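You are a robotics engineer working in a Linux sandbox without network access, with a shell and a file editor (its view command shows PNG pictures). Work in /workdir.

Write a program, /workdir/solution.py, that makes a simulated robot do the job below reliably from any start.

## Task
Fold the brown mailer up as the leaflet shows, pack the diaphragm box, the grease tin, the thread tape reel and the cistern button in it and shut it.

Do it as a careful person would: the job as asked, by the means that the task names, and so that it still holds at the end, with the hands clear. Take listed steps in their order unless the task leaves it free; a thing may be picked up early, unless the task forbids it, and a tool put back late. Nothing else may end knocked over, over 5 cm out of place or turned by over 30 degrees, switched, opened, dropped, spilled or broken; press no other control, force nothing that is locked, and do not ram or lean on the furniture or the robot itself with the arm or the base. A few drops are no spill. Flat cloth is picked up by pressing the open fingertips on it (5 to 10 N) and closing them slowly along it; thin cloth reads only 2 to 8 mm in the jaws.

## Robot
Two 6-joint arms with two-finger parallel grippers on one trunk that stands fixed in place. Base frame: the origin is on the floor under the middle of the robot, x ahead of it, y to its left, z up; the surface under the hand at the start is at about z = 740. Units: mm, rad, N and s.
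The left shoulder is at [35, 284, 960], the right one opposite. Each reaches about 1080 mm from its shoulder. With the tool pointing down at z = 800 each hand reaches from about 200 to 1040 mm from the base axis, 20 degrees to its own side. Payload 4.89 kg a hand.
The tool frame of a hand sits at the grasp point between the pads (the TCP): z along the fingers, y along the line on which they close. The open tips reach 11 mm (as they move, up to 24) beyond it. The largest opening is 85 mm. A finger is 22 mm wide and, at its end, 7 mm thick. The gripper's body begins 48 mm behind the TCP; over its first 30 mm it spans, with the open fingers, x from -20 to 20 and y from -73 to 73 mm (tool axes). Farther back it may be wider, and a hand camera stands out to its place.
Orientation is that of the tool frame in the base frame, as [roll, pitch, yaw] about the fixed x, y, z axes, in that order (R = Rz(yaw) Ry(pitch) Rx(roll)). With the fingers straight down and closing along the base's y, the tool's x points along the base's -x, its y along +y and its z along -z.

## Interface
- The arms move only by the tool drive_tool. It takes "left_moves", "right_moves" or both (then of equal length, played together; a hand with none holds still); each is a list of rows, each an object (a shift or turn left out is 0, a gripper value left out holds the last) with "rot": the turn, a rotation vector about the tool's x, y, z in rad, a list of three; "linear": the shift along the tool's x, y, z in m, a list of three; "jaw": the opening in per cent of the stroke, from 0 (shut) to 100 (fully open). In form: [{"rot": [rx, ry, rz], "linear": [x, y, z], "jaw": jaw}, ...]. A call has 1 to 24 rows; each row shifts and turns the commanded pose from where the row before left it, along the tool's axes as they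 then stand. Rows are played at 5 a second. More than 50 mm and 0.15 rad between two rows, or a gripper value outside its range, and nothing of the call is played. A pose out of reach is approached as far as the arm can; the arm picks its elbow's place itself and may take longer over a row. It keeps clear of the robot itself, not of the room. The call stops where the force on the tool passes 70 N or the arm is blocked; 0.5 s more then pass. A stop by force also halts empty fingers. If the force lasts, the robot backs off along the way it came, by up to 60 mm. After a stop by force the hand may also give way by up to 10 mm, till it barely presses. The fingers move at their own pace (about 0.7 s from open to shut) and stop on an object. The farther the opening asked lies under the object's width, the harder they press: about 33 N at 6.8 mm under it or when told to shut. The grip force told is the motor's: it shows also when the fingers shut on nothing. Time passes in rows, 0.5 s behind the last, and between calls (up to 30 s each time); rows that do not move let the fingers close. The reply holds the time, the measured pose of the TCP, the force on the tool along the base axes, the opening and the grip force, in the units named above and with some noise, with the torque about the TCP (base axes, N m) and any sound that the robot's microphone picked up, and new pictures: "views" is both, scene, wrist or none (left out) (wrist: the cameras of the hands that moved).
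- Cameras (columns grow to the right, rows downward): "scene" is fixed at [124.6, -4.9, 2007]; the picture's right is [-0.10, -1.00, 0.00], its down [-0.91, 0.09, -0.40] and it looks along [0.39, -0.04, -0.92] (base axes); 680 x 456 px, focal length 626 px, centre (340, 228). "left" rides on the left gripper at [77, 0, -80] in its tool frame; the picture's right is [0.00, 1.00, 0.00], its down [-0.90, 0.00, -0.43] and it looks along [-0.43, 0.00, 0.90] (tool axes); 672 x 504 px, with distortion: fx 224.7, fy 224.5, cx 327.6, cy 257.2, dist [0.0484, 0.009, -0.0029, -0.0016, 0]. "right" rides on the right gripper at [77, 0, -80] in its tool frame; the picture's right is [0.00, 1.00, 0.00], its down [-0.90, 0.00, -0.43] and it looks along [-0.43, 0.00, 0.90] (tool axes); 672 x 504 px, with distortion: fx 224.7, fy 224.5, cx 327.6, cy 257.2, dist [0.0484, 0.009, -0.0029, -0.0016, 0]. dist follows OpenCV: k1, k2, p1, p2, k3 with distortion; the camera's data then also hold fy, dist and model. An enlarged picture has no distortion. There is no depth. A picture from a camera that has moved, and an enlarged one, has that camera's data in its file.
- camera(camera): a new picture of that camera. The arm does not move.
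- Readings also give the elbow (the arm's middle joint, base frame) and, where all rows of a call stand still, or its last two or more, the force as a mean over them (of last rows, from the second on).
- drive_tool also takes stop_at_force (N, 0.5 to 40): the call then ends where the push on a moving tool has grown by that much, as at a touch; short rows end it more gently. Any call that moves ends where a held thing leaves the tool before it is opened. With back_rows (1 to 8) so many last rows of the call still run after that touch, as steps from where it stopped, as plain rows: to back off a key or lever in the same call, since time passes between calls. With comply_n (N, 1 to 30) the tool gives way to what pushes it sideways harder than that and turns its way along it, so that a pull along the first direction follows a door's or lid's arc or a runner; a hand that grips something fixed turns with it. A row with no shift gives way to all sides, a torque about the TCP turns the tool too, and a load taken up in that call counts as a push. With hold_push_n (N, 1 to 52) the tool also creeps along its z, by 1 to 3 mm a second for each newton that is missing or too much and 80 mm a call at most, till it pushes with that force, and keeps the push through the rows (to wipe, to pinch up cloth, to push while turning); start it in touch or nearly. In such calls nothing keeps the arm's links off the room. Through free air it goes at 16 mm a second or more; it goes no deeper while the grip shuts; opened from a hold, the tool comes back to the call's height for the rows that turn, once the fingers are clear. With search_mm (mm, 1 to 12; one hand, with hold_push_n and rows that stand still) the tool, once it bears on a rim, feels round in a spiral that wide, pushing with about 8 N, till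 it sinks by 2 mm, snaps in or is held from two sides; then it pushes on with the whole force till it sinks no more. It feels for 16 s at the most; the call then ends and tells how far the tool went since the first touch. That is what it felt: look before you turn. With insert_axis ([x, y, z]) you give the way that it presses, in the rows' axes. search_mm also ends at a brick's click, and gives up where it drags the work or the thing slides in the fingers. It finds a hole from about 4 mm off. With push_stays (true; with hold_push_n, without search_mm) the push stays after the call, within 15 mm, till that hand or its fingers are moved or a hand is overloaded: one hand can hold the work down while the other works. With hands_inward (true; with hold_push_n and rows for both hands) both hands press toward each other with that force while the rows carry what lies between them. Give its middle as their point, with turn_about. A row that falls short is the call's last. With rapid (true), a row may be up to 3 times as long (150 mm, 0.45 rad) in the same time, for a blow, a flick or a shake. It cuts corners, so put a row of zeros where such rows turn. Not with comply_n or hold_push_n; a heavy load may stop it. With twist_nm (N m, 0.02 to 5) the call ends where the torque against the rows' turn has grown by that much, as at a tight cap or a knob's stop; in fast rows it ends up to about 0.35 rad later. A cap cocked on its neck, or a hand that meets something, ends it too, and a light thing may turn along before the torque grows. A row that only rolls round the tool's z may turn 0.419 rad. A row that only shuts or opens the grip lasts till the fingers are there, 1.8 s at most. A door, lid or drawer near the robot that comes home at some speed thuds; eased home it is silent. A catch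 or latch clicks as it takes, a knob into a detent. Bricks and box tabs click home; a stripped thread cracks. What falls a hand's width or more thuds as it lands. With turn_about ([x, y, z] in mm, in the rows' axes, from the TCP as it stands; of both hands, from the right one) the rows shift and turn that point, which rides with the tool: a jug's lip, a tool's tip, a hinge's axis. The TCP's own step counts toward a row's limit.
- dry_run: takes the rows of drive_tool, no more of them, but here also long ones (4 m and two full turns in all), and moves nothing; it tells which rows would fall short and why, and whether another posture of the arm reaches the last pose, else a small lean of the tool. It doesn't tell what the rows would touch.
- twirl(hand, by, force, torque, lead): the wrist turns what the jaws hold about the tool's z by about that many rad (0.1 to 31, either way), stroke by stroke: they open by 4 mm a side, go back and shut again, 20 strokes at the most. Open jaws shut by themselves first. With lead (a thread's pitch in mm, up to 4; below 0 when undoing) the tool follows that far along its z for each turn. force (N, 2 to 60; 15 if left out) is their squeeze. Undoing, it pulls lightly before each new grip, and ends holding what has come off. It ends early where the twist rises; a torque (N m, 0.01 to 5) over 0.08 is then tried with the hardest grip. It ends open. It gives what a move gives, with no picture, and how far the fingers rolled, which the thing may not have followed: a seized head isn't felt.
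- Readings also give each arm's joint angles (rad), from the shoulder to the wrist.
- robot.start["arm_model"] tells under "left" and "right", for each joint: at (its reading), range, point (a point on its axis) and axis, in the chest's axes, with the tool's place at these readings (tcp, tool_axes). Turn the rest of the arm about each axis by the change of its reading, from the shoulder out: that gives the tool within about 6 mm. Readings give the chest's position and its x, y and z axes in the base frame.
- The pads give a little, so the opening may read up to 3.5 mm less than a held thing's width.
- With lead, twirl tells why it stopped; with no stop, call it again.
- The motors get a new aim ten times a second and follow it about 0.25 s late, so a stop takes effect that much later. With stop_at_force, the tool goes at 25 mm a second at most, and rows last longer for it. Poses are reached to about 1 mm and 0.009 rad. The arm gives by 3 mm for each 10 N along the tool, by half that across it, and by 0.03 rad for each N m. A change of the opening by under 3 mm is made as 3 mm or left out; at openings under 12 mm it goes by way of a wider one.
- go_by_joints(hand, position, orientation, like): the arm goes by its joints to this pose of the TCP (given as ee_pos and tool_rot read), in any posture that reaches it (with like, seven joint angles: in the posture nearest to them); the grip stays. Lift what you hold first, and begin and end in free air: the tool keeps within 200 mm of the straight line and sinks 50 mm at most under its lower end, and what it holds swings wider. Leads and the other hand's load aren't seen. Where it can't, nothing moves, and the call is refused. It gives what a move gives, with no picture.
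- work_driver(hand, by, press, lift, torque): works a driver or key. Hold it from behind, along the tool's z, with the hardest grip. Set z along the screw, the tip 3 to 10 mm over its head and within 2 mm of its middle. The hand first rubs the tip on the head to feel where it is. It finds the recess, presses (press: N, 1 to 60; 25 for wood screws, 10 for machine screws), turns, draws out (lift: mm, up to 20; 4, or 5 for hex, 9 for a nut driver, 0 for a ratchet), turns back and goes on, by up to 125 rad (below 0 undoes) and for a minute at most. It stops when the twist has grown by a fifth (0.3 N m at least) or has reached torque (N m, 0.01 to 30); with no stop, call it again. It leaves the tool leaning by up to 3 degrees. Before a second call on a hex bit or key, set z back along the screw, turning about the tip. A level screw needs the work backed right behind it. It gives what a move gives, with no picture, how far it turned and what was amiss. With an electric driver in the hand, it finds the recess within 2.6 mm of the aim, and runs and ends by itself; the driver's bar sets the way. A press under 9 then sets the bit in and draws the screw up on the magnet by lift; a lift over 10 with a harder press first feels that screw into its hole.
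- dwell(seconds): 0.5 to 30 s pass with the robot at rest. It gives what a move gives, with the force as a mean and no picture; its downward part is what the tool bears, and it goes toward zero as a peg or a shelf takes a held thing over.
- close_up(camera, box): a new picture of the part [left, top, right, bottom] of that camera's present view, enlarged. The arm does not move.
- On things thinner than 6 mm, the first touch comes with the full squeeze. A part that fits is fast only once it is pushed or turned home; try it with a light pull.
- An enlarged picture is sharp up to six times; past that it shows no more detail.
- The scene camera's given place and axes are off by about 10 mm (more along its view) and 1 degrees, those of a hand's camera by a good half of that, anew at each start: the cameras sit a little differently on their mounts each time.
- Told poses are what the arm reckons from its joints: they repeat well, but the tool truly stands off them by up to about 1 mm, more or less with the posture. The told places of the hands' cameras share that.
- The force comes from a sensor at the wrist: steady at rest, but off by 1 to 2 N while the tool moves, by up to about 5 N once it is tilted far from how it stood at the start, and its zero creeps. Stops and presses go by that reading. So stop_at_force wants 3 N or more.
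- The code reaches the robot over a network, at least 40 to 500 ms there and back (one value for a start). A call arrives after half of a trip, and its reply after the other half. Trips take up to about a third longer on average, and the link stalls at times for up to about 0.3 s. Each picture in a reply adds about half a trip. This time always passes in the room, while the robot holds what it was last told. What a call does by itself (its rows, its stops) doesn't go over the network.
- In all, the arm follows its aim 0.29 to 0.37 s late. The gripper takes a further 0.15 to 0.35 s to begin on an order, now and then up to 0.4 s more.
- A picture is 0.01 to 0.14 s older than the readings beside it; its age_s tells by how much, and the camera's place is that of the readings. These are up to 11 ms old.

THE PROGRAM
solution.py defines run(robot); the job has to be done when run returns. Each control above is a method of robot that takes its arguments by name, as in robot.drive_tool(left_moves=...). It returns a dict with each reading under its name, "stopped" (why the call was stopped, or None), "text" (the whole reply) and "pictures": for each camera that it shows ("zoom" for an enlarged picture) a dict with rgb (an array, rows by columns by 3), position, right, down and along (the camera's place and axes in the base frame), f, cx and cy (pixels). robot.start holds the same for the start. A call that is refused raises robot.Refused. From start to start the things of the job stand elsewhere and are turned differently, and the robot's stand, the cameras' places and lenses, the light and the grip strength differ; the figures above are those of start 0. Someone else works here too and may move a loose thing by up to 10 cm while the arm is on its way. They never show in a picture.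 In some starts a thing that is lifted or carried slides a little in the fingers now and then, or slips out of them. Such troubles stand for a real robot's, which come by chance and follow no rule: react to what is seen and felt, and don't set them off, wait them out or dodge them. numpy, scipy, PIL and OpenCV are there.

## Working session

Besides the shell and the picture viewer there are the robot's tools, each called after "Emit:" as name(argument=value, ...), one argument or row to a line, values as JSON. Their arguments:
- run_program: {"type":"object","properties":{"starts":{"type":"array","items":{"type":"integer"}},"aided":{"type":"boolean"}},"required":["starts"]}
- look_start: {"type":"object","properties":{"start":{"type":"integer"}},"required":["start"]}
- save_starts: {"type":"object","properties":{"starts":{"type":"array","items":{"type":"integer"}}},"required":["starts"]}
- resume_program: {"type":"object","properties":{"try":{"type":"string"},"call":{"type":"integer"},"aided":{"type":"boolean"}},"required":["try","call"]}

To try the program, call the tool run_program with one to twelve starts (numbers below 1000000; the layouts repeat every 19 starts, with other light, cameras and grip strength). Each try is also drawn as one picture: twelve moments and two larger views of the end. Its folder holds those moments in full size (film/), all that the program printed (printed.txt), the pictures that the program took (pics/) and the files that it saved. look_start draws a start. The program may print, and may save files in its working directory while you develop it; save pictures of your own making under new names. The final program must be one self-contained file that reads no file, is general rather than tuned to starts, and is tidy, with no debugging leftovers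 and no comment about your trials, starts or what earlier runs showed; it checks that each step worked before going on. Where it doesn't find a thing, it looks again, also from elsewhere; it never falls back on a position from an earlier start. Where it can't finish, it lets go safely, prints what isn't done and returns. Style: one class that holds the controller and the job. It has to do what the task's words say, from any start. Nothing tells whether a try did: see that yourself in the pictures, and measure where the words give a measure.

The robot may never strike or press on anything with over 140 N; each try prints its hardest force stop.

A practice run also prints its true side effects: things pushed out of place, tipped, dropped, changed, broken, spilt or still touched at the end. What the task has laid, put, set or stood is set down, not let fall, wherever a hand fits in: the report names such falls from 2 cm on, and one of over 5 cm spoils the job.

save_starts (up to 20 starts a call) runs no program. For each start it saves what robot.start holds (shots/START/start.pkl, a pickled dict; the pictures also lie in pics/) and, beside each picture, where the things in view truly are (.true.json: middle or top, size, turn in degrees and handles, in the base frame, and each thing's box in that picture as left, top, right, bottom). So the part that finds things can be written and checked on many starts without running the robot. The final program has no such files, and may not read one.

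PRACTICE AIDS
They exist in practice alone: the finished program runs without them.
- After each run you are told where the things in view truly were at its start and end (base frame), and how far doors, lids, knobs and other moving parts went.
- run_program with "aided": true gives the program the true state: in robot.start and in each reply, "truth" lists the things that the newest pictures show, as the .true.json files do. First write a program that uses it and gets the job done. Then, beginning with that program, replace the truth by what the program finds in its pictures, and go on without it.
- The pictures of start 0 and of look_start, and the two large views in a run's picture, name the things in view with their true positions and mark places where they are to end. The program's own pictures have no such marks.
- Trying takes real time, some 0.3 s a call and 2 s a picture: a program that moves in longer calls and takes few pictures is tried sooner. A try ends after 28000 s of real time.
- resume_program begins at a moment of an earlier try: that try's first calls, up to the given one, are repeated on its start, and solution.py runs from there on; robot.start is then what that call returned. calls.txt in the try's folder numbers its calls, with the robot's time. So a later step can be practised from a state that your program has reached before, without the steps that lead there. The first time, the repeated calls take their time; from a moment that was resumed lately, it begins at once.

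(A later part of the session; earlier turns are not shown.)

```bash
cd /workdir; sed -n 800,1137p dev/main.py
```

```text
        return [self.behind_lid(80, 70, 90), self.behind_lid(65, 110, 100),
                ((170, 130, 100), attitude(-90, 45, 15)), ((210, 110, 130), attitude(-45, 30), 0)]

    def fold_back_wall(self, attempt):
        """Pressing on the overhang tips the lid up for a finger to get under it and fold it far over."""
        up, rod, leant, flank = attitude(), attitude(-90, 55), attitude(back=-18), attitude(-90, -18)
        self.square_up()
        self.move(left=[((0, -100, 120), up, 60), ((0, -100, 12), up)], right=[((190, 168, 120), rod, 0), ((155, 168, 30), rod)])
        self.go('left', ((0, -100, -7), up), speed=40)
        self.go('right', ((145, 168, 13), rod), ((106, 168, 13), rod), speed=100)
        self.go('left', ((0, -100, 3), up), speed=15)
        self.go('left', ((0, -100, 25), up), ((15, -12, 35), leant, 75))
        self.press('left', (15, -12, CARD), 21)
        self.go('right', *[self.behind_lid(a) for a in (*range(10, 111, 10), *range(100, 39, -10))], speed=100)
        self.go('left', ((15, -12, 15), leant), ((15, -20, 40), leant), ((-172, -10, 50), flank), ((-172, 0, 15), flank), rate=42)
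        self.press('left', (-172, 0, CARD), 44)
        self.go('right', *[self.behind_lid(a) for a in range(50, 151, 10)], speed=100)
        self.press('right', self.behind_lid(155)[0], 33 + 6 * attempt)
        self.wait(9)
        self.go('right', *[self.behind_lid(a, 20, 42 if a > 105 else 60) for a in range(150, 89, -10)], *self.way_from_lid(), speed=130)
        self.go('left', ((-172, 0, 30), flank), ((-172, -10, 120), flank, 0))

    @staticmethod
    def before_front_wall(angle, gap=0.):
        """The right fingertip under or before the front wall when that stands at angle."""
        lean = np.interp(angle, (66, 110), (24, 0))
        R, hinge = attitude(0, 17, -lean), vec(40, -56.5, 1.5)
        along, out = vec(0, -cos(angle), sin(angle)), vec(0, -sin(angle), -cos(angle))
        if angle < 90 - lean:
            face, down = vec(0, cos(lean), sin(lean)), vec(0, sin(lean), -cos(lean))
            return hinge + 48 * along + 1.5 * out + 14 * down - (11 + gap) * face, R
        return against(hinge + np.interp(angle, (100, 160), (34, 42)) * along + (1.5 + gap) * out, out, R), R

    def fold_front_wall(self, attempt):
        post = attitude(0, -19, -11)
        start, R = self.before_front_wall(0, 2)
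        self.square_up(5)
        self.move(left=[((-90, -15, 120), post, 0), ((-32, -2, 70), post), ((-32, 11, 20), post)],
                  right=[((200, -40, 150), attitude(0, 18), 0), (start + (20, -25, 100), attitude(0, 18, -15))])
        self.press('left', (-32, 11, CARD), 40)
        self.go('right', (start + (0, -16, 20), R), (start + (0, -10, -10), R), (start + (0, 0, -8), R), speed=120)
        self.go('right', *[self.before_front_wall(a) for a in range(0, 151, 10)], speed=55)
        self.press('right', self.before_front_wall(155)[0], 30 + 6 * attempt)
        self.wait(9)
        self.go('right', *[self.before_front_wall(a) for a in range(150, 69, -10)], self.before_front_wall(70, 15), speed=80)
        self.go('right', (self.before_front_wall(70, 15)[0] + (40, 0, 90), attitude(0, 20, -10)))
        self.unpin('left')

    @staticmethod
    def outside_ear(side, end, angle, gap=0.):
        """A fingertip outside an ear (end: -1 front, 1 back) when that is turned in by angle."""
        if end > 0:
            R = attitude(0, side * 40, np.interp(angle, (35, 85), (0, -24)))
        else:
            R = attitude(0, side * np.interp(angle, (35, 80), (25, 40)))
        along, out = vec(side * cos(angle), -end * sin(angle), 0), vec(side * sin(angle), end * cos(angle), 0)
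        hinge = vec(side * 89.8, end * 56.5, np.interp(angle, (35, 90), (10, 17)))
        return against(hinge + np.interp(angle, (0, 30, 60), (44, 40, 34)) * along + (1.5 + gap) * out, out, R), R

    def fold_ears(self, side):
        """Sweeps the front ear and then the back ear of one side right over, so that they spring back square."""
        work, other = HANDS[::-side]
        post, ears = attitude(0, -side * 14, -10), [f'{work} {end} ear' for end in ('front', 'back')]
        self.square_up(12)
        for end, ear in zip(SIDES, ears):
            angle = np.clip(self.shape[ear], -75, 0)
            start, R = self.outside_ear(side, end, angle, 26)
            if end < 0:
                self.move(**{other: [((-side * 60, -10, 110), post, 0), ((-side * 25, 6, 20), post)],
                             work: [(start + (side * 40, -10, 100), R, 0)]})
                self.press(other, (-side * 25, 6, CARD), 28)
            else:
                way = (side * 135, -10), (side * 172, 30), (side * 172, 120), (start[0], 120)
                self.go(work, *[((x, y, 22), R) for x, y in way], speed=130)
            self.go(work, (start, R))
            self.go(work, *[self.outside_ear(side, end, a) for a in np.linspace(angle, 178, 15)], speed=60)
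            self.wait(2.5)
            self.go(work, *[self.outside_ear(side, end, a) for a in (155, 130, 110, 90)], speed=60)
            self.shape[ear] = 88.
        self.go(work, ((side * 140, 0, 30), None), ((side * 160, -10, 110), attitude(0, side * 25)), speed=120)
        self.unpin(other)

    def slide_tray(self, inset):
        """Takes the tray by its front wall and slides it, square to the edge, till its middle is inset behind that."""
        def slide(_):
            R = attitude(90, 8)
            self.go('right', ((60, -60, 120), R, 36), ((38, -60, 70), R), ((34, -59, 22), R), ((34, -56.5, 22), R, 6))
            self.grip('right', 0)
            self.shape.update(y=self.edge + inset, yaw=0.)
            self.use_mailer_frame()
            self.go('right', ((34, -56.5, 22), R), speed=70)
            self.grip('right', 30)
            self.go('right', ((44, -58, 110), R))

        self.achieve('Sliding the tray', slide, (),
                     lambda shape: abs(shape['y'] - self.edge - inset) < inset / 10 + 3 and abs(shape['yaw']) < 5)

    @staticmethod
    def fork(side, x, y, z, lean, width=40.):
        """The open hand, leant outward, with its inner fingertip x from the tray's middle at height z."""
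        reach = width / 2 + 3.75
        R = attitude(0, side * lean, np.interp(lean, (25, 55), (-10, 3)))
        return vec(side * (x + reach * cos(lean)), y, z - reach * sin(lean)), R, width

    def lift_side(self, side):
        """Stands a side up: a flat one from under its overhanging corner, one that has sprung back by its wall."""
        hand = HANDS[side > 0]
        if self.shape[hand + ' wall'] > 25:
            path = (170, 110, 45), (140, 78, 50), (95, 78, 50), (70, 72, 42)
            return self.go(hand, *[self.fork(side, x, 0, z, lean) for x, z, lean in path], speed=80)
        self.go(hand, self.fork(side, 220, -46, 120, 40, 0), self.fork(side, 220, -48, 25, 58, 0))
        self.go(hand, self.fork(side, 210, -48, -20, 58, 0), self.fork(side, 175, -48, -20, 58, 0), speed=100)
        path = []
        for a in range(0, 91, 10):
            off = np.interp(a, (0, 30, 90), (16, 6, 3))
            path.append(self.fork(side, 93.3 + 80 * cos(a) + off * sin(a), np.interp(a, (35, 80), (-46, 0)),
                                  1.5 + 80 * sin(a) - off * cos(a), 58, 40 * (a > 60)))
        self.go(hand, *path, speed=80)
        self.go(hand, *[self.fork(side, x, 0, z, lean) for x, z, lean in ((84, 82, 58), (70, 78, 50), (61, 68, 40))], speed=50)

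    def seat_lining(self, side):
        """Turns the lining down over the ears, pinches it till its tabs are over their slots and lets it sink in."""
        hand, up = HANDS[side > 0], attitude(back=-10)
        path = (57, 56, 32), (56, 44, 20), (56, 32, 8), (57, 14, 0), (72, 13, -5)
        self.go(hand, *[self.fork(side, x, 0, z, lean) for x, z, lean in path], speed=50)
        self.go(hand, ((side * 91, 0, 14), up, 22), speed=30)
        self.grip(hand, 0)
        self.grip(hand, 20)
        self.go(hand, ((side * 97, 0, 14), up), speed=15)
        self.go(hand, ((side * 92, 0, 8), up), speed=7)
        self.grip(hand, 28)
        self.go(hand, ((side * 90, 0, 20), up), ((side * 89, -12, 72), up))

    def roll_side(self, side):
        """Rolls a side over the ears and presses on its top till both tabs have clicked home."""
        (work, other), clicks = HANDS[::-side], self.clicks
        post, thumb = attitude(-side * 45, -side * 16, -9), attitude(side * 90, 0, -10)
        self.move(**{other: [((-side * 60, -10, 120), post, 0), ((-side * 32, 4, 20), post)]})
        self.press(other, (-side * 38, 4, CARD), 33)
        if work == 'right':
            self.go(work, *self.way_from_lid()[::-1], self.behind_lid(96, 50, 90), *self.way_from_lid(), speed=130)
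        self.lift_side(side)
        self.shape.update({work + ' wall': 50., work + ' top': 40., work + ' lining': 60.})
        self.seat_lining(side)
        self.go(work, ((side * 89, -22, 76), attitude(side * 45, 0, -12), 0), ((side * 88, -12, 72), thumb))
        for y, force in ((-7, 32), (-24, 42), (8, 42)):
            self.go(work, ((side * 88, y, 60), thumb), speed=60)
            self.press(work, (side * 87, y, 51), force)
            self.go(work, ((side * 88, y, 62), thumb), speed=60)
            if self.clicks != clicks + 1:
                break
        self.go(work, ((side * 100, -15, 85), thumb), ((side * 150, -35, 120), attitude(side * 45, side * 15, -10)))
        self.unpin(other)
        if self.clicks > clicks:
            self.shape.update({work + ' wall': 90., work + ' top': 90., work + ' lining': 90., 'front': 90., 'back': 90.})

    def raise_walls(self):
        ears = [(f'{hand} {end} ear', range(-65, 16, 10)) for end in ('front', 'back') for hand in HANDS]
        self.achieve('Folding the back wall', self.fold_back_wall,
                     [('back', range(0, 121, 6)), ('lid', range(-6, 25, 3)), ('right wing', range(0, 41, 8)), *ears[2:]],
                     lambda shape: shape['back'] > 86)
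        self.achieve('Folding the front wall', self.fold_front_wall,
                     [('front', range(0, 91, 6)), *ears[:2]], lambda shape: shape['front'] > 83)

    def turn_ears_in(self):
        for hand, side in zip(HANDS[::-1], SIDES[::-1]):
            ears = [f'{hand} {end} ear' for end in ('front', 'back')]
            self.achieve(f'Turning the {hand} ears in', lambda _: self.fold_ears(side),
                         [(ear, range(-80, 91, 10)) for ear in ears] + [('back', range(70, 101, 3))],
                         lambda shape: min(shape[ear] for ear in ears) > 55)

    def roll_sides(self):
        self.slide_tray(16)
        for hand, side in zip(HANDS[::-1], SIDES[::-1]):
            self.achieve(f'Rolling the {hand} side', lambda _: self.roll_side(side),
                         [(hand + ' wall', range(0, 91, 10))], lambda shape: min(shape[hand + ' wall'], shape[hand + ' lining']) > 80)
        self.slide_tray(90)

    # ---------------------------------------------------------------- packing

    def slot(self, name):
        """Where a thing's foot belongs, in the mailer's frame: the four lie in two stacks, clear of the wings and flap."""
        x, below = STACKS[name]
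        return vec(x, 4, CARD + HEIGHT.get(below, 0))

    def stow(self, name):
        depth = 5 if STACKS[name][1] else 7.5
        held = self.pick(name, depth, (PACKING_LEAN,))
        if not held:
            return self.park(name)
        (hand, width), R, goal = held, attitude(back=-PACKING_LEAN), self.slot(name)
        self.use_mailer_frame()
        tip = self.tip(hand)[0]
        if abs(tip[0]) > 100:
            side = np.sign(tip[0])
            self.go(hand, (tip + 30 * Z, None), speed=100)
            self.go(hand, ((side * 215, -15, 36), R), ((side * 145, -8, 72), R), speed=160)
        else:
            self.go(hand, ((tip[0], tip[1], 72), None), speed=100)
        self.go(hand, ((goal[0], goal[1], 70), R), speed=160)
        self.set_down(name, hand, width, goal + depth * Z)
        self.go(hand, ((goal[0], goal[1], 70), R))

    def seen_in_tray(self, name):
        """Looks into the tray from above and notes the thing's place if it is there."""
        self.use_mailer_frame()
        hand, side = min(zip(HANDS, SIDES), key=lambda pair: abs(self.tip(pair[0])[0][0]))
        R, here = attitude(back=-PACKING_LEAN), self.tip(hand)[0]
        if abs(here[0]) > 100:
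            self.go(hand, ((here[0], here[1], max(here[2], 110)), None), ((side * max(215, abs(here[0])), -15, 130), R))
        self.go(hand, ((self.slot(name)[0], 0, 105), R, 80))
        views = self.look(hand)
        self.go(hand, ((side * 215, -20, 120), R))
        return self.spot(name, views, [self.origin + (CARD + z) * Z for z in (0, HEIGHT.get(STACKS[name][1], 19))], (70, 40))

    def pack(self, name):
        for _ in range(6):
            if not self.attempt(f'Packing the {name}', self.stow, name):
                self.observe()
            if not self.seen_in_tray(name):
                self.find(name)
            elif np.linalg.norm(self.axes.T @ (self.things[name][0] - self.origin) - self.slot(name)) < 13:
                return
        raise RuntimeError(f'the {name} could not be packed')

    # ---------------------------------------------------------------- the lid

    def use_lid_frame(self):
        """The mailer's frame as it would be if the lid stood exactly upright on a square tray."""
        p, R = panel_frames(self.shape)['lid']
        self.axes = R @ turn(X, -90)
        self.origin = p + R @ (0, 104.4, 1.5) - self.axes @ (0, 56.5, 49.4)

    def fold_wing(self, side):
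        """Turns a wing in with the front finger and pinches it flat on the lid."""
        hand, R = HANDS[side > 0], attitude(-side * 90, side * 60)
        arc = [((side * (87.4 + 27 * cos(a) + 1.5 * sin(a)), 77.5 - 27 * sin(a) + 1.5 * cos(a), 98), R) for a in range(0, 91, 15)]
        self.go(hand, ((side * 150, 92, 115), R, 27), ((side * 114, 92, 98), R))
        self.go(hand, *arc, ((side * 40, 50.5, 96), R), speed=60)
        self.go(hand, ((side * 40, 54, 96), R, 12))
        self.grip(hand, 0)

    @staticmethod
    def outside_flap(angle, gap=0.):
        R, along, out = attitude(0, -30), vec(0, -sin(angle), cos(angle)), vec(0, cos(angle), sin(angle))
        return against(vec(-5, 56.5, 159) + 31 * along + (1.5 + gap) * out, out, R), R

    def crease_lid(self, attempt):
        """The right hand holds the lid while the left folds the flap; then each hand creases a wing."""
        self.use_lid_frame()
        R, start = attitude(-90, 55), self.outside_flap(0, 16)
        self.move(left=[((-200, 20, 240), start[1], 0)], right=[((190, 20, 200), R, 44), ((150, 56.5, 175), R)])
        self.go('right', ((61, 56.5, 112), R), speed=100)
        self.grip('right', 0)
        self.go('left', (start[0] + (-60, 0, 50), None), start)
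        self.go('left', *[self.outside_flap(a) for a in (*range(0, 121, 15), 125)], speed=60)
        self.wait(6)
        self.go('left', *[self.outside_flap(a) for a in (105, 85, 65)], self.outside_flap(60, 20),
                ((-170, 70, 200), attitude(45, -45)), speed=130)
        self.fold_wing(-1)
        self.grip('right', 30)
        self.go('right', ((150, 56.5, 170), R))
        self.fold_wing(1)
        self.move(*[[((s * 42, 58.5 - width / 2, 97), None, width) for width in range(16, 45, 4)] + [((s * 42, 36.5, 97), None, 70)]
                    for s in SIDES])
        self.move(*[[((s * 140, 36.5, 120), None), ((s * 190, 10, 170), attitude(-s * 45, s * 30))] for s in SIDES])

    @staticmethod
    def on_lid(angle, gap=0.):
        """The open right hand with its front finger on the lid; from 60 degrees on, its rear one backs the tray."""
        lean = np.interp(angle, (0, 30, 60, 90), (8, 18, 40, 10))
        along, out, across = vec(0, -sin(angle), cos(angle)), vec(0, cos(angle), sin(angle)), vec(0, cos(lean), -sin(lean))
        reach = np.interp(angle, (0, 20, 40, 60, 75, 90), (86, 80, 66, 52.5, 55, 57))
        tip = vec(-10, 56.5, 49.4) + reach * along + (1.5 + gap) * out + across * (30 + 7.5 * (out @ across > 0))
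        return tip + 4.1 * vec(0, sin(lean), cos(lean)), attitude(-90, 22, lean), 60

    @staticmethod
    def on_flap(lid, flap, reach=30., gap=0.):
        R, angle = attitude(0, -18, -33), lid + flap
        along, out = vec(0, -sin(angle), cos(angle)), vec(0, cos(angle), sin(angle))
        return against(vec(-5, 56.5 - 109.6 * sin(lid), 49.4 + 109.6 * cos(lid)) + reach * along + (1.5 + gap) * out, out, R), R

    def tuck_lid_in(self, attempt):
        """The right hand lowers the lid while the left first holds the tray and then guides the flap inside."""
        start, (above, R), hold = self.on_lid(-8, gap=8), self.on_flap(58, 55, gap=14), attitude(-90, -22)
        self.move(left=[((-140, -15, 130), hold, 0), ((-100, -15, 75), hold), ((-96, -15, 58), hold)],
                  right=[(start[0] + (190, 0, 10), start[1], 60), (start[0] + (140, 0, 0), None), start])
        self.press('left', (-96, -15, 51), 23)
        self.go('right', *[self.on_lid(a) for a in range(-8, 57, 8)], self.on_lid(62), speed=60)
        self.go('left', ((-97, -15, 58), hold), ((-115, -70, 72), attitude(-60, -25, -10)),
                ((-70, -115, above[2]), attitude(-20, -20, -25)), (above, R))
        self.go('left', *[self.on_flap(59, a) for a in range(60, 121, 10)], self.on_flap(59, 122), speed=60)
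        for steps in (((64, 122, 28), (68, 121, 25)), ((73, 117, 17), (77, 112, 10))):
            self.move(left=[self.on_flap(*step) for step in steps], right=[self.on_lid(step[0] + 3) for step in steps], speed=30)
        self.go('left', ((-15, -85, 68), R), ((-130, -90, 130), attitude(0, -18, -20)))
        self.go('right', self.on_lid(86), self.on_lid(90), self.on_lid(90, gap=-2), speed=25)
        self.wait(8)
        self.go('right', self.on_lid(90, gap=10), ((150, -40, 170), None))

    def prepare_lid(self):
        self.observe(('lid', range(-10, 21, 3)))
        wings = [hand + ' wing' for hand in HANDS]
        self.shape.update(dict.fromkeys(wings, 95.), flap=64.)
        self.achieve('Creasing the lid', self.crease_lid,
                     [('lid', range(-10, 21, 3)), ('flap', range(0, 101, 8))] + [(wing, range(0, 111, 10)) for wing in wings],
                     lambda shape: shape['flap'] > 40 and min(shape[wing] for wing in wings) > 70)

    def shut(self):
        self.shape.update(lid=90., flap=90.)
        self.achieve('Shutting the lid', self.tuck_lid_in, [('lid', range(0, 91, 5)), ('flap', range(50, 91, 10))],
                     lambda shape: shape['lid'] > 83)

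    # ---------------------------------------------------------------- the job

    def work(self):
        steps = [('find the mailer and the things', self.survey),
                 ("bring the blank to the table's edge", self.place_blank),
                 ('raise the front and back wall', self.raise_walls),
                 ('turn the ears in', self.turn_ears_in),
                 ('roll the side walls over', self.roll_sides),
                 *[(f'pack the {name}', lambda name=name: self.pack(name)) for name in STACKS],
                 ('fold the wings and the flap', self.prepare_lid),
                 ('shut the lid', self.shut)]
        for index, (_, step) in enumerate(steps):
            try:
                step()
            except (RuntimeError, self.robot.Refused) as error:
                print(f'Stopped: {error}. Not done:', '; '.join(what for what, _ in steps[index:]))
                try:
                    self.withdraw()
                except (RuntimeError, self.robot.Refused) as error:
                    print('The hands could not be drawn back:', error)
                return
        print('The mailer is folded, packed and shut.')


def run(robot):
    MailerPacker(robot).work()
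```

```bash
cd /workdir; cat dev/tail.py; cat dev/res.py; cat dev/mk.sh
```

```text
import pickle, time
NAMES = {'front wall': 'front', 'back wall': 'back', 'tuck flap': 'flap'}
AB = lambda n: ''.join(w[0] for w in n.split()).upper() + ('n' if 'wing' in n else '') if ' ' in n else n


class Dev(MailerPacker):
    override = True

    def log(self, *a):
        with open('log.txt', 'a') as f:
            print(f"{self.now['clock']:.0f}", *a, file=f)

    def play(self, steps, **options):
        stopped = super().play(steps, **options)
        extra = [l for l in self.now['text'].split('\n') if l and not l.startswith(('clock', 'left_', 'right_', 'chest', 'stops so far', 'left joints allow', 'right joints allow'))]
        if extra and 'views' not in options and not (stopped and ('stop_at_force' in options and 'left the' not in stopped or 'left the tool' in stopped and not self.carrying)):
            self.log('   TEXT', ' '.join(extra)[:200])
        return stopped

    def look(self, *hands):
        views = super().look(*hands)
        self.looks = getattr(self, 'looks', 0) + 1
        T = self.now.get('truth') or []
        T = T['things'] if isinstance(T, dict) else T
        self.T, self.true = {t['name']: t for t in T}, {}
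        for n, t in self.T.items():
            if n == 'brown mailer':
                p = TABLE_AXES.T @ (t['centre'] - TABLE_ORIGIN)
                self.true.update(x=p[0], y=p[1], yaw=wrap(t['yaw'] + 90.))
            elif 'now' in t and n.startswith('brown mailer '):
                n = n[13:]
                self.true[NAMES.get(n, n.replace('lid wing', 'wing').replace('outer wall', 'wall').replace('wall top', 'top').replace('inner wall', 'lining'))] = t['now']
        return views

    def fit(self, *a, **k):
        shape, self.agreement = super().fit(*a, **k)
        return shape, self.agreement

    def compare(self, tag):
        s, t = self.shape, self.true
        self.log(tag, f"L{self.looks} q={self.agreement:.2f} ({s['x']:.0f},{s['y'] - self.edge:.1f},{s['yaw']:.1f})",
                 'err ' + ','.join(f"{wrap(s[k] - t[k]):.1f}" for k in ('x', 'y', 'yaw')) if 'x' in t else '',
                 *[f"{AB(n)}={s[n]:.0f}" + (f"/{t[n]:.0f}" if n in t else '') for n in list(PANELS)[1:] if abs(s[n]) > 2 or abs(t.get(n, 0)) > 2])

    def survey(self):
        super().survey()
        self.compare(f'survey edge {self.edge}')

    def observe(self, *ranges):
        before, views = dict(self.shape), None
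        try:
            views = super().observe(*ranges)
        except RuntimeError as e:
            self.log('OBSERVE FAILED', e)
            if not (self.true and self.override):
                raise
        self.compare('  observe')
        self.saved = getattr(self, 'saved', []) + [dict(look=self.looks, before=before, ranges=[(n, list(r)) for n, r in ranges], true=self.true, after=dict(self.shape), mounts=self.mounts, edge=self.edge, things=dict(self.things))]
        pickle.dump(self.saved, open('observed.pkl', 'wb'))
        if self.override:
            bad = [k for k, v in self.true.items() if abs(wrap(self.shape[k] - v)) > (2.5 if k in ('x', 'y', 'yaw') else 3 if k in ('back', 'lid', 'front') else 15)]
            if bad:
                self.log('    OVERRIDE', *map(AB, bad))
                self.shape.update({k: float(self.true[k]) for k in bad})
            self.use_mailer_frame()
        return views or self.look(*HANDS)

    def match_thing(self, *a):
        r = super().match_thing(*a)
        self.score = r[0]
        return r

    def spot(self, name, views, centres=None, span=(600, 290)):
        ok = super().spot(name, views, centres, span)
        t = self.T.get(name)
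        err = np.round(self.things[name][0] - TABLE_AXES.T @ (t['centre'] - TABLE_ORIGIN) + HEIGHT[name] / 2 * Z) if ok and t else None
        if centres or (err is not None and abs(err).max() > 3):
            self.log('    spot', name[:4], f'L{self.looks} {self.score:.2f}', np.int32(self.things[name][0] - (0, self.edge, 0)) if ok else 'NOT SEEN', 'err', err, f"tilt {t['tilt']}" if t and t['tilt'] else '')
        return ok

    def set_down(self, name, hand, width, tip):
        super().set_down(name, hand, width, tip)
        self.log('    down', name[:4], np.round(self.tip(hand)[0] - tip, 1))

    def press(self, hand, point, force):
        idle = self.now[hand + '_force'][2]
        super().press(hand, point, force)
        self.log('    press', hand[0], force, f"{self.now[hand + '_force'][2] - idle:.0f}N z={self.tip(hand)[0][2]:.1f} clicks {self.clicks}")

    def shove(self, holds, route):
        self.log('    shove', np.int32(holds[1][0][:2]), 'to', np.int32(route[-1][0][:2] - (0, self.edge)), round(route[-1][1]))
        super().shove(holds, route)

    def note(self, tag, cam='scene'):
        r = self.robot.camera(camera=cam)
        T = r.get('truth') or []
        T = {t['name'].replace('brown mailer ', ''): t for t in (T['things'] if isinstance(T, dict) else T)}
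        m = T.get('brown mailer')
        self.log(f'[{tag}]', f"({-m['centre'][1]:.0f},{m['centre'][0] - self.edge:.0f},{m['centre'][2]:.0f}) {m['yaw'] + 90:.0f} {m['tilt']}" if m else '',
                 *[f"{AB(n)}={t['now']:.0f}" for n, t in sorted(T.items()) if abs(t.get('now', 0)) > 1.5], '|',
                 *[','.join(f'{v:.0f}' for v in self.axes.T @ TABLE_AXES.T @ self.now[h + '_force']) for h in HANDS])

    def seat_lining(self, side):
        self.note('lifted', HANDS[side > 0])
        super().seat_lining(side)
        self.note('seated', HANDS[side > 0])

    def wait(self, seconds):
        super().wait(seconds)
        if seconds == 9: self.note('held', 'right')

    def withdraw(self):
        self.log('WITHDRAW')
        super().withdraw()


def announce(name):
    def method(self, *a, **k):
        self.log(name, *a)
        try:
            return getattr(MailerPacker, name)(self, *a, **k)
        except Exception as e:
            self.log('ERROR in', name, str(e)[:150])
            raise
    setattr(Dev, name, method)


for name in 'park turn_blank find fold_back_wall fold_front_wall fold_ears slide_tray roll_side stow crease_lid tuck_lid_in draw_blank_in'.split():
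    announce(name)


def run(robot):
    Dev(robot).work()
"""res.py RUN TIME [RUN TIME ...] -- body.py : builds solution.py that resumes with the state of the last observe at TIME."""
import sys,pickle,re,os,numpy as np
args=sys.argv[1:]; body=open(args[-1]).read(); S={}
for run,t in zip(args[:-1:2],args[1:-1:2]):
    t=float(t); d=f'/workdir/runs/{run}/'
    calls=[(int(l.split()[0]),float(l.split()[1])) for l in open(d+'calls.txt') if l[0].isdigit()]
    n,tt=min(calls,key=lambda c:abs(c[1]-t))
    times=[float(l.split()[0]) for l in open(d+'log.txt') if re.match(r'\d+ +observe',l)]
    o=pickle.load(open(d+'observed.pkl','rb'))[max(i for i,x in enumerate(times) if x<=t+.6)]
    S[round(tt,1)]=dict(shape={k:round(float(v),2) for k,v in o['after'].items()},mounts={h:np.round(v,3).tolist() for h,v in o['mounts'].items()},edge=float(o['edge']),things={k:(p.tolist(),float(y)) for k,(p,y) in o.get('things',{}).items()})
    print(run,'call',n,'t',tt)
open('/tmp/res_tail.py','w').write(f'''

STATES={S!r}
def restore(robot, cls=None):
    j=(cls or Dev)(robot); s=STATES[min(STATES,key=lambda t:abs(t-robot.start['clock']))]
    j.shape=dict(s['shape']); j.edge=s['edge']; j.mounts={{h:np.array(v) for h,v in s['mounts'].items()}}; j.things={{k:(np.array(p),y) for k,(p,y) in s['things'].items()}}
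    j.jaw={{h:(0 if w<1.5 else w) for h,w in j.jaw.items()}}; j.use_mailer_frame(); j.agreement=0
    return j
'''+body)
os.system('./mk.sh /tmp/res_tail.py')
#!/bin/bash
cd /workdir; if [ "$1" = final ]; then cp dev/main.py solution.py; else cat dev/main.py dev/tail.py $@ > solution.py; fi; python3 -c "import solution"
```

```bash
cd /workdir; for s in 0 11; do echo == $s; grep -v "spot\|down" runs/041_start$s/log.txt | cut -c1-260; done
```

```text
== 0
16 survey edge 370.5 L4 q=0.99 (-36,165.0,-14.0) err 0.5,0.5,0.0
16 park diaphragm box
44 park grease tin
71   observe L9 q=0.98 (-36,164.8,-13.9) err 0.5,0.3,0.1
71 turn_blank
71     shove [150 -65] to [-50 131] 0
88   observe L11 q=0.98 (-48,61.1,1.6) err 0.3,0.6,-0.4
88     shove [174  63] to [-49 131] 0
101   observe L13 q=0.99 (-50,57.6,0.4) err 0.9,1.1,0.4
101 fold_back_wall 0
115     press l 21 20N z=-2.0 clicks 0
130     press l 44 44N z=-12.2 clicks 0
138     press r 33 27N z=8.2 clicks 0
148 [held] (-52,56,741) 1 0 BW=162 LBE=-77 RBE=-77 RLWn=14 | 5,-4,43 -1,-1,20
164   observe L14 q=0.99 (-51,56.9,0.9) err 0.6,1.4,-0.1 back=99 LBE=-42/-43 RBE=-43/-43 RWn=14/14
164 fold_front_wall 0
170     press l 40 42N z=-11.5 clicks 0
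180     press r 30 -0N z=7.1 clicks 0
190 [held] (-43,64,741) 1 0 BW=96 LBE=-43 | -2,-3,42 1,0,0
203   observe L15 q=0.87 (-43,64.6,1.2) err 0.2,0.1,0.2 front=33 back=97 LFE=-7 LBE=-43/-43 RFE=-8 RBE=-44/-43 RWn=14/14
203 fold_front_wall 1
203     shove [174  63] to [-44 131] 0
215   observe L16 q=0.90 (-43,57.3,-0.0) err 0.9,0.8,-0.0 front=32 back=96 LFE=-7 LBE=-43/-43 RFE=-8 RBE=-43/-43 RWn=14/14
221     press l 40 42N z=-10.9 clicks 0
231     press r 36 29N z=2.8 clicks 0
240 [held] (-44,58,741) 1 0 BW=94 FW=162 LBE=-43 LFE=-79 RFE=-79 | -3,-0,41 6,-5,34
254   observe L17 q=0.98 (-43,59.2,1.0) err 0.5,0.7,-0.0 front=97 back=95 LFE=-45 LBE=-43/-43 RFE=-46 RBE=-43/-42 RWn=14/14
254 fold_ears 1
259     press l 28 28N z=-5.9 clicks 0
294   observe L18 q=0.79 (-43,59.8,1.0) err 0.7,1.3,0.0 front=97 back=89 LFE=-45 LBE=-42/-42 RFE=90 RBE=90/96 RWn=14/14
294 fold_ears -1
299     press r 28 26N z=-6.3 clicks 0
336   observe L19 q=0.80 (-43,60.1,1.0) err 0.9,0.6,0.0 front=97 back=84 LFE=90 LBE=90/98 RFE=90 RBE=90/96 RWn=15/14
336 slide_tray 16
354   observe L20 q=1.00 (-44,14.8,0.2) err 0.4,0.3,0.2 front=92 back=84 LFE=90 LBE=90/98 RFE=90 RBE=90/96 RWn=15/14
354 roll_side 1
360     press l 33 33N z=-6.1 clicks 0
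380 [lifted] (-45,16,741) 0 0 BW=75 FW=90 LBE=98 LFE=98 RBE=96 RFE=109 RIW=12 ROW=91 RWT=43 | 1,-1,33 4,0,2
395 [seated] (-45,16,741) 0 0 BW=83 FW=90 LBE=98 LFE=98 RFE=90 RIW=67 RLWn=58 ROW=55 RWT=38 | 2,-0,33 0,-0,0
402     press r 32 30N z=37.2 clicks 0
415   observe L21 q=0.90 (-45,16.1,0.6) err 0.8,0.6,0.6 front=91 back=84 LFE=90 LBE=90/98 RFE=90 RBE=90/89 RWn=15/58 RW=55/54 RT=40/38 RL=60/72
415     OVERRIDE RWn
415 roll_side 1
421     press l 33 33N z=-6.3 clicks 0
434 [lifted] (-46,16,741) 0 0 BW=92 FW=90 LBE=98 LFE=98 RBE=89 RFE=90 RIW=71 RLWn=54 ROW=74 RWT=41 | 4,-1,33 3,1,-0
447 [seated] (-46,16,741) 1 0 BW=82 FW=90 LBE=98 LFE=98 RFE=90 RIW=71 RLWn=59 ROW=54 RWT=38 | 3,-0,33 0,-0,0
454     press r 32 30N z=37.6 clicks 0
466   observe L22 q=0.97 (-47,16.8,0.9) err 0.2,0.3,-0.1 front=91 back=85 lid=3/4 LFE=90 LBE=90/98 RFE=90 RBE=90/88 RWn=57/52 RW=55/53 RT=40/36 RL=60/75
466 roll_side 1
471     press l 33 36N z=-7.3 clicks 0
485 [lifted] (-48,16,741) 1 0 BW=90 FW=90 LBE=98 LFE=98 RBE=88 RFE=90 RIW=73 RLWn=52 ROW=73 RWT=40 | 2,-2,35 2,0,0
493    TEXT right hand out of reach, approached as far as the arm can: row 1 (row 1: the arm can't take that pose from this posture; short by 0.0 mm and 0.052 rad)
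499 [seated] (-48,18,741) 1 0 BW=81 FW=91 LBE=98 LFE=98 RFE=90 RIW=73 RLWn=60 ROW=54 RWT=38 | 2,-1,36 0,-0,-0
505     press r 32 32N z=45.2 clicks 0
517   observe L23 q=0.97 (-48,18.1,1.1) err 0.6,0.6,0.1 front=91 back=84 lid=4/6 LFE=90 LBE=90/98 RFE=90 RBE=90/87 RWn=57/52 RW=53/52 RT=40/36 RL=60/74
517 WITHDRAW
== 11
17 survey edge 419.0 L4 q=0.98 (-57,192.6,-0.3) err -0.1,-0.4,-0.3
17 park thread tape reel
43 park cistern button
70   observe L9 q=0.98 (-57,192.9,-0.3) err -0.0,-0.1,-0.3
70     shove [174  63] to [-56 131] 0
86   observe L11 q=0.97 (-56,58.6,1.0) err 0.1,-0.4,-0.0
86 fold_back_wall 0
99     press l 21 19N z=-3.1 clicks 0
114     press l 44 43N z=-12.0 clicks 0
122     press r 33 26N z=8.5 clicks 0
132 [held] (-57,57,741) 2 0 BW=162 LBE=-77 lid=2 RBE=-77 RLWn=15 | 4,-5,42 -0,-4,18
148   observe L12 q=0.96 (-57,57.1,1.4) err -0.1,0.1,-0.6 back=99 LBE=-42/-42 RBE=-42/-42 RWn=12/15
148 fold_front_wall 0
154     press l 40 41N z=-11.2 clicks 0
163     press r 30 13N z=8.3 clicks 0
173 [held] (-51,65,741) 3 0 BW=96 FW=160 LBE=-42 LFE=-75 RFE=-75 | -2,-0,39 1,3,14
187   observe L13 q=0.99 (-52,63.1,2.7) err 0.3,0.1,-0.3 front=96 back=97 LFE=-44 LBE=-43/-42 RFE=-41 RBE=-43/-42 RWn=13/15
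187 fold_ears 1
192     press l 28 27N z=-6.6 clicks 0
227   observe L14 q=0.77 (-52,63.6,2.7) err 0.5,-0.4,-0.3 front=96 back=87 LFE=-43 LBE=-43/-42 RFE=90 RBE=90/96 RWn=13/14
227 fold_ears -1
232     press r 28 27N z=-7.9 clicks 0
270   observe L15 q=0.80 (-52,64.2,2.7) err 0.5,-0.8,-0.3 front=96 back=86 LFE=90 LBE=90/98 RFE=90 RBE=90/96 RWn=13/14
270 slide_tray 16
288   observe L16 q=1.00 (-51,14.0,-0.3) err -0.3,-1.0,-0.3 front=92 back=85 LFE=90 LBE=90/98 RFE=90 RBE=90/96 RWn=13/14
288 roll_side 1
293     press l 33 32N z=-7.6 clicks 0
314 [lifted] (-52,16,741) 0 0 BW=75 FW=90 LBE=98 LFE=98 RBE=96 RFE=108 RIW=12 ROW=91 RWT=24 | -1,-3,34 1,0,3
343 [seated] (-53,16,741) 0 0 BW=87 FW=90 LBE=98 LFE=98 RFE=98 RIW=7 RLWn=54 ROW=90 RWT=67 | -1,-0,3 -0,-0,-0
352     press r 32 10N z=29.4 clicks 0
363   observe L17 q=0.82 (-52,15.1,-0.2) err -0.2,0.1,-0.2 front=91 back=80 lid=-3/-1 LFE=90 LBE=90/98 RFE=90 RBE=90/96 RWn=13/50 RW=60/59 RT=40/61 RL=60/7
363     OVERRIDE RWn RL RT
363 roll_side 1
370     press l 33 24N z=-16.6 clicks 0
383 [lifted] (-52,17,741) 0 0 BW=87 FW=90 LBE=98 LFE=98 RBE=96 RFE=98 RIW=7 RLWn=19 ROW=78 RWT=62 | -1,-4,24 0,-0,-1
396 [seated] (-50,17,741) 0 0 BW=86 FW=90 LBE=98 LFE=98 RFE=90 RIW=100 RLWn=19 ROW=90 RWT=78 | 2,-0,22 -0,0,0
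402    TEXT heard: click, click
403     press r 32 30N z=38.4 clicks 2
414   observe L18 q=0.88 (-51,16.4,0.4) err -0.0,-0.6,0.4 front=91 back=90 LFE=90 LBE=90/98 RFE=90/90 RBE=90/90 RWn=50/19 RW=89/89 RT=90/91 RL=90/88
414     OVERRIDE RWn
414 roll_side -1
420     press r 33 34N z=-8.3 clicks 2
430 [lifted] (-46,29,741) -9 0 FW=90 LFE=98 LIW=24 LOW=91 LWT=24 RBE=90 RFE=90 RIW=88 ROW=89 RWT=91 | -2,0,1 3,6,32
435    TEXT stopped in row 1 (right hand): the force on the tool passed its limit at 70 N (the readings are from after the stop); the commanded pose is now the measured one
444 [seated] (-54,38,741) -2 0 BW=89 FW=90 LFE=89 LIW=48 LWT=54 RBE=90 RFE=90 RIW=88 ROW=89 RWT=91 | -0,-0,-1 0,-1,4
451     press l 32 30N z=42.1 clicks 2
462   observe L19 q=0.97 (-53,38.3,-2.7) err -0.2,-0.7,0.3 front=91 back=90 LFE=90/98 LBE=90/95 LW=47/46 LT=40/54 LL=60/48 RFE=90 RBE=90 RWn=19/19 RW=89 RT=90/91 RL=90
462 roll_side -1
468     press r 33 20N z=-16.6 clicks 2
472 [lifted] (-53,39,741) -3 0 LBE=95 LFE=98 LIW=48 LOW=81 LWT=55 RBE=90 RFE=90 RIW=88 ROW=89 RWT=91 | -2,0,1 1,-3,20
487 [seated] (-56,40,741) -2 0 BW=89 LFE=90 LIW=100 LOW=90 LWT=79 RBE=90 RFE=90 RIW=88 ROW=89 RWT=91 | -0,-1,-1 -1,-1,19
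493    TEXT heard: click, click
494     press l 32 32N z=41.5 clicks 4
505   observe L20 q=0.98 (-55,39.3,-2.5) err 0.2,0.3,-0.5 front=91 back=90 LFE=90/90 LBE=90/90 LW=90/89 LT=90/92 LL=90/88 RFE=90 RBE=90 RWn=19/19 RW=89 RT=90/91 RL=90
505 slide_tray 90
524   observe L21 q=0.98 (-54,93.2,-0.2) err 0.2,0.2,-0.2 front=91 back=90 LFE=90/90 LBE=90/90 LW=90/89 LT=90/92 LL=90/88 RFE=90 RBE=90 RWn=19/19 RW=89 RT=90/91 RL=90
524 stow diaphragm box
552 stow grease tin
583 stow grease tin
583 park grease tin
583 ERROR in park the grease tin could not be set aside
583 ERROR in stow the grease tin could not be set aside
583 WITHDRAW
591   observe L27 q=0.98 (-55,93.0,-0.3) err 0.0,0.0,-0.3 front=91 back=90 LFE=90 LBE=90/90 LW=90/89 LT=90/92 LL=90 RFE=90 RBE=90/90 RWn=19/19 RW=89/89 RT=90/91 RL=90
598 stow grease tin
598 park grease tin
598 ERROR in park the grease tin could not be set aside
598 ERROR in stow the grease tin could not be set aside
598 WITHDRAW
606   observe L29 q=0.99 (-55,92.9,-0.2) err 0.1,-0.1,-0.2 front=91 back=90 LFE=90 LBE=90/90 LW=90/89 LT=90/92 LL=90 RFE=90 RBE=90/90 RWn=20/19 RW=89/89 RT=90/91 RL=90
613 stow thread tape reel
639 stow cistern button
665 find cistern button
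687 ERROR in find the cistern button was not found
687 WITHDRAW
```

```bash
cd /workdir; for s in 8 4 1; do echo == $s; grep -v "spot\|down" runs/041_start$s/log.txt | awk '/fold_back_wall 0/{p=1} p' | cut -c1-230 | head -48; done; grep -A30 "^524" runs/041_start11/log.txt | grep "spot\|down"
```

```text
== 8
138 fold_back_wall 0
153     press l 21 20N z=-5.5 clicks 0
170     press l 44 40N z=-14.3 clicks 0
178     press r 33 24N z=6.8 clicks 0
187 [held] (-51,55,741) 0 0 BW=162 LBE=-78 lid=2 RBE=-78 RLWn=14 | 4,-6,39 -1,-3,22
205   observe L18 q=0.98 (-51,55.3,-0.3) err 0.3,0.3,-0.3 back=100 LBE=-43/-44 RBE=-44/-44 RWn=12/14
205 fold_front_wall 0
211     press l 40 36N z=-11.7 clicks 0
221     press r 30 0N z=7.1 clicks 0
230 [held] (-41,62,741) 0 0 BW=97 LBE=-44 | -2,-6,35 -1,-1,1
244   observe L19 q=0.88 (-41,61.3,-0.4) err 0.7,-0.7,-0.4 front=32 back=98 LFE=-8 LBE=-43/-44 RFE=-7 RBE=-44/-44 RWn=12/14
244 fold_front_wall 1
250     press l 40 37N z=-12.0 clicks 0
260     press r 36 20N z=3.1 clicks 0
270 [held] (-42,67,741) 2 0 BW=94 FW=161 LBE=-44 LFE=-79 RFE=-79 | -1,1,34 -1,2,23
282   observe L20 q=0.99 (-42,64.6,1.5) err 0.4,-0.4,-0.5 front=97 back=95 LFE=-46 LBE=-44/-44 RFE=-45 RBE=-44/-44 RWn=12/14
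282 fold_ears 1
287     press l 28 26N z=-6.9 clicks 0
325   observe L21 q=0.80 (-42,65.1,1.5) err 0.3,0.1,-0.5 front=97 back=87 LFE=-46 LBE=-44/-44 RFE=90 RBE=90/94 RWn=12/13
325 fold_ears -1
330     press r 28 25N z=-7.9 clicks 0
368   observe L22 q=0.84 (-41,65.4,1.6) err 0.5,-0.6,-0.4 front=97 back=86 LFE=90 LBE=90/100 RFE=90 RBE=90/94 RWn=12/13
368 slide_tray 16
387   observe L23 q=0.99 (-42,11.9,0.1) err 0.2,-0.1,0.1 front=92 back=86 LFE=90 LBE=90/100 RFE=90 RBE=90/94 RWn=12/13
387 roll_side 1
392     press l 33 31N z=-7.7 clicks 0
412 [lifted] (-43,14,741) 1 0 BW=75 FW=90 LBE=100 LFE=98 RBE=96 RFE=109 RIW=13 ROW=91 RWT=42 | 1,-2,29 0,1,4
426 [seated] (-43,15,741) 1 0 BW=82 FW=90 LBE=99 LFE=98 RFE=90 RIW=69 RLWn=58 ROW=55 RWT=36 | 1,-1,29 0,-0,0
433     press r 32 28N z=37.0 clicks 0
446   observe L24 q=0.91 (-43,13.8,0.7) err 0.7,-0.2,-0.3 front=91 back=85 LFE=90 LBE=90/99 RFE=90 RBE=90/88 RWn=12/58 RW=56/54 RT=40/36 RL=60/74
446     OVERRIDE RWn
446 roll_side 1
452     press l 33 33N z=-8.0 clicks 0
465 [lifted] (-44,15,741) 1 0 BW=92 FW=90 LBE=99 LFE=98 RBE=89 RFE=90 RIW=74 RLWn=55 ROW=75 RWT=39 | 2,-5,32 -1,-0,2
480    TEXT right hand out of reach, approached as far as the arm can: row 1 (row 1: the arm can't take that pose from this posture; short by 0.0 mm and 0.07 rad)
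482 [seated] (-44,16,741) 1 0 BW=84 FW=90 LBE=99 LFE=98 RBE=88 RFE=89 RIW=74 RLWn=60 ROW=64 RWT=37 | 1,-3,32 1,-0,0
488     press r 32 29N z=44.2 clicks 0
501   observe L25 q=0.97 (-45,15.2,0.9) err -0.1,0.2,-0.1 front=91 back=87 lid=2/3 LFE=90 LBE=90/99 RFE=90 RBE=90/84 RWn=58/52 RW=53/52 RT=40/36 RL=60/79
501     OVERRIDE RL
501 roll_side 1
506     press l 33 33N z=-8.4 clicks 0
520 [lifted] (-46,16,741) 1 0 BW=92 FW=90 LBE=99 LFE=98 RBE=89 RFE=89 RIW=77 RLWn=52 ROW=67 RWT=38 | 2,-5,32 -1,1,2
535 [seated] (-46,17,741) 1 0 BW=86 FW=91 LBE=99 LFE=98 RFE=89 RIW=75 RLWn=62 ROW=62 RWT=37 | 1,-4,32 1,-0,1
542     press r 32 29N z=45.2 clicks 0
554   observe L26 q=0.97 (-46,16.3,0.9) err -0.1,-0.7,-0.1 front=92 back=87 lid=2/2 LFE=90 LBE=90/99 RFE=90 RBE=90/86 RWn=58/52 RW=54/52 RT=40/36 RL=60/78
554     OVERRIDE RL
554 WITHDRAW
== 4
231 fold_back_wall 0
246     press l 21 19N z=-5.4 clicks 0
261     press l 44 42N z=-13.4 clicks 0
270     press r 33 26N z=7.5 clicks 0
280 [held] (-55,56,741) 1 0 BW=162 LBE=-78 RBE=-78 RLWn=15 | 6,-6,41 -1,-1,22
298   observe L27 q=0.92 (-53,56.6,0.6) err 1.5,0.6,-0.4 back=100 LBE=-45/-44 RBE=-44/-44 RWn=12/15
298 fold_front_wall 0
304     press l 40 41N z=-12.0 clicks 0
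314     press r 30 0N z=7.1 clicks 0
324 [held] (-21,116,742) -14 0 BW=94 | -1,-6,41 0,-0,0
339   observe L28 q=0.71 (-19,116.0,-14.0) err 2.7,-0.0,-0.0 front=36 back=99 lid=1/8 LFE=-6 LBE=-45 RFE=-8 RBE=-44/-42 RWn=11/15
339     OVERRIDE x lid
339 fold_front_wall 1
339     shove [174  63] to [ -3 131] 0
356   observe L29 q=0.73 (-14,80.1,-6.6) err 2.3,0.1,-0.6 front=36 back=94 lid=7/8 LFE=-6 LBE=-45/-35 RFE=-8 RBE=-43/-42 RWn=11/15
356     shove [174  63] to [ -5 131] 0
371   observe L30 q=0.82 (-10,56.3,0.1) err 1.6,-0.7,0.1 front=35 back=94 lid=6/8 LFE=-6 LBE=-44/-35 RFE=-8 RBE=-43/-42 RWn=12/15
377     press l 40 39N z=-11.9 clicks 0
387     press r 36 4N z=2.8 clicks 0
397 [held] (-1,68,741) 2 0 BW=87 LBE=-35 lid=8 | -1,-5,40 1,0,4
411   observe L31 q=0.73 (1,66.8,2.1) err 1.8,-0.2,0.1 front=38 back=89 lid=4/8 LFE=-9 LBE=-44/-35 RFE=-7 RBE=-42/-40 RWn=12/15
411     OVERRIDE lid
411 fold_front_wall 2
411     shove [174  63] to [ -1 131] 0
425   observe L32 q=0.83 (-0,56.3,0.1) err 1.6,-0.7,0.1 front=36 back=88 lid=6/8 LFE=-9 LBE=-44/-35 RFE=-7 RBE=-41/-40 RWn=13/15
431     press l 40 39N z=-11.1 clicks 0
442     press r 42 40N z=-1.5 clicks 0
451 [held] (-2,60,741) 1 0 BW=87 FW=162 LBE=-35 LFE=-79 lid=8 RFE=-79 | 0,1,37 1,-6,38
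466   observe L33 q=0.92 (-0,59.0,1.3) err 1.5,0.0,-0.7 front=98 back=88 lid=6/8 LFE=-47 LBE=-44/-35 RFE=-45 RBE=-40/-40 RWn=13/15
466 fold_ears 1
471     press l 28 27N z=-7.0 clicks 0
512   observe L34 q=0.71 (-0,59.7,1.3) err 1.8,-0.3,0.3 front=97 back=87 lid=6/8 LFE=-47 LBE=-44/-35 RFE=90 RBE=90/95 RWn=13/15
512 fold_ears -1
518     press r 28 27N z=-5.3 clicks 0
555   observe L35 q=0.81 (-0,60.0,1.3) err 1.9,-0.0,-0.7 front=97 back=86 lid=6/8 LFE=90 LBE=90/98 RFE=90 RBE=90/95 RWn=14/15
555 slide_tray 16
574   observe L36 q=0.99 (0,14.6,0.2) err 1.3,-0.4,0.2 front=92 back=86 lid=7/8 LFE=90 LBE=90/98 RFE=90 RBE=90/95 RWn=14/15
574 roll_side 1
580     press l 33 32N z=-7.1 clicks 0
600 [lifted] (-2,16,741) 1 0 BW=77 FW=90 LBE=98 LFE=99 RBE=95 RFE=109 RIW=13 RLWn=62 ROW=91 RWT=41 | 2,-2,32 4,0,1
615 [seated] (1,16,741) 0 0 BW=83 FW=90 LBE=98 LFE=99 RFE=89 RIW=68 RLWn=56 ROW=58 RWT=39 | 7,-1,31 -0,-0,-0
622     press r 32 30N z=38.1 clicks 0
634   observe L37 q=0.87 (1,16.1,0.3) err 1.5,0.1,0.3 front=91 back=84 lid=7/6 LFE=90 LBE=90/98 RFE=90 RBE=90/88 RWn=14/51 RW=55/55 RT=40/41 RL=60/70
634     OVERRIDE RWn
634 roll_side 1
640     press l 33 35N z=-8.1 clicks 0
653 [lifted] (-0,17,741) 0 0 BW=89 FW=90 LBE=98 LFE=99 RBE=88 RFE=89 RIW=72 RLWn=51 ROW=69 RWT=42 | 3,-4,35 2,0,-1
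668 [seated] (2,18,741) 1 0 BW=84 FW=92 LBE=98 LFE=98 RFE=89 RIW=73 RLWn=57 ROW=58 RWT=39 | 7,-2,34 -1,-0,-0
== 1
174 fold_back_wall 0
189     press l 21 19N z=-4.4 clicks 0
206     press l 44 41N z=-13.5 clicks 0
214     press r 33 26N z=6.8 clicks 0
224 [held] (-46,56,741) 1 0 BW=162 LBE=-78 lid=2 RBE=-78 RLWn=15 | 2,-4,38 -0,-2,22
242   observe L21 q=0.97 (-46,55.3,0.5) err 0.4,-0.2,-0.5 back=100 LBE=-44/-43 RBE=-42/-43 RWn=13/15
242 fold_front_wall 0
248     press l 40 38N z=-11.6 clicks 0
257     press r 30 14N z=7.1 clicks 0
267 [held] (-37,64,741) 0 0 BW=97 FW=160 LBE=-43 LFE=-77 RFE=-77 | -2,-1,35 -1,2,16
281   observe L22 q=0.93 (-37,62.1,0.3) err 0.3,-0.4,0.3 front=96 back=99 LFE=-44 LBE=-44/-43 RFE=-43 RBE=-43/-43 RWn=13/15
281 fold_ears 1
287     press l 28 29N z=-8.0 clicks 0
325   observe L23 q=0.76 (-37,62.7,0.3) err -0.0,0.2,0.3 front=96 back=88 LFE=-44 LBE=-44/-43 RFE=90 RBE=90/95 RWn=13/14
325 fold_ears -1
330     press r 28 25N z=-8.1 clicks 0
370   observe L24 q=0.76 (-37,62.9,0.3) err -0.2,-0.6,0.3 front=96 back=87 LFE=90 LBE=90/97 RFE=90 RBE=90/95 RWn=13/14
370 slide_tray 16
389   observe L25 q=0.99 (-36,15.6,-0.2) err 0.9,0.1,-0.2 front=92 back=87 LFE=90 LBE=90/97 RFE=90 RBE=90/95 RWn=13/14
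389 roll_side 1
395     press l 33 32N z=-8.4 clicks 0
415 [lifted] (-38,18,741) 0 0 BW=75 FW=90 LBE=97 LFE=98 RBE=96 RFE=110 RIW=13 ROW=91 RWT=41 | 2,-0,30 1,3,2
430 [seated] (-37,18,741) 0 0 BW=82 FW=90 LBE=97 LFE=98 RFE=90 RIW=70 RLWn=59 ROW=55 RWT=36 | 3,1,30 0,-1,-0
438     press r 32 29N z=37.6 clicks 0
450   observe L26 q=0.90 (-38,17.1,0.4) err 0.4,-0.4,0.4 front=91 back=86 LFE=90 LBE=90/97 RFE=90 RBE=90/89 RWn=13/58 RW=55/53 RT=40/36 RL=60/74
450     OVERRIDE RWn
450 roll_side 1
456     press l 33 32N z=-8.4 clicks 0
469 [lifted] (-39,18,741) 0 0 BW=92 FW=90 LBE=97 LFE=98 RBE=89 RFE=90 RIW=75 RLWn=55 ROW=73 RWT=38 | 3,-3,31 -1,1,-1
484 [seated] (-39,18,741) 1 0 BW=84 FW=91 LBE=97 LFE=98 RFE=89 RIW=73 RLWn=58 ROW=57 RWT=35 | 3,-2,31 0,0,-0
492     press r 32 29N z=37.2 clicks 0
504   observe L27 q=0.98 (-39,18.0,0.6) err 0.0,-0.5,-0.4 front=91 back=87 lid=1/3 LFE=90 LBE=90/97 RFE=90 RBE=90/89 RWn=58/55 RW=55/54 RT=40/36 RL=60/75
504 roll_side 1
510     press l 33 32N z=-8.7 clicks 0
522 [lifted] (-40,18,741) 1 0 BW=90 FW=91 LBE=97 LFE=98 RBE=89 RFE=89 RIW=76 RLWn=54 ROW=72 RWT=37 | 4,-2,31 -1,1,-1
536 [seated] (-40,20,741) 1 0 BW=83 FW=91 LBE=97 LFE=98 RFE=90 RIW=74 RLWn=58 ROW=56 RWT=35 | 4,-1,31 1,0,-0
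543     press r 32 30N z=37.6 clicks 0
556   observe L28 q=0.98 (-41,18.5,0.8) err 0.2,0.0,-0.2 front=92 back=86 lid=2/5 LFE=90 LBE=90/97 RFE=90 RBE=90/88 RWn=58/54 RW=55/54 RT=40/36 RL=60/74
556 WITHDRAW
528     spot diap L22 0.86 [-340  143    0] err [-0. -1.  0.] 
546     down diap [-3.5 -0.2 -0.2]
552     spot diap L23 0.91 [-93 102   3] err [ 0. -1.  0.] 
556     spot grea L24 0.96 [-508  124    0] err [ 0. -0.  0.] 
559     spot grea L25 0.93 [-508  123    0] err [ 0. -1.  0.] 
578     down grea [ 0.7 -0.6  1.4]
583     spot grea L26 0.84 [-89 114   3] err [ -0.  13. -18.] 
598     spot grea L28 0.81 [-88 114   3] err [  0.  13. -18.] 
613     spot grea L30 0.91 [-89  99  22] err [-1. -1.  0.] 
616     spot thre L31 0.92 [239 159   0] err [-1. -1.  0.] 
633     down thre [-0.2 -2.   2.2]
639     spot thre L32 0.90 [-21  94   3] err [ 0. -0.  0.] 
642     spot cist L33 0.83 [278  69   0] err [-0.  0.  0.] 
659     down cist [ 0.  -0.6  2. ]
665     spot cist L34 0.03 NOT SEEN err None 
```

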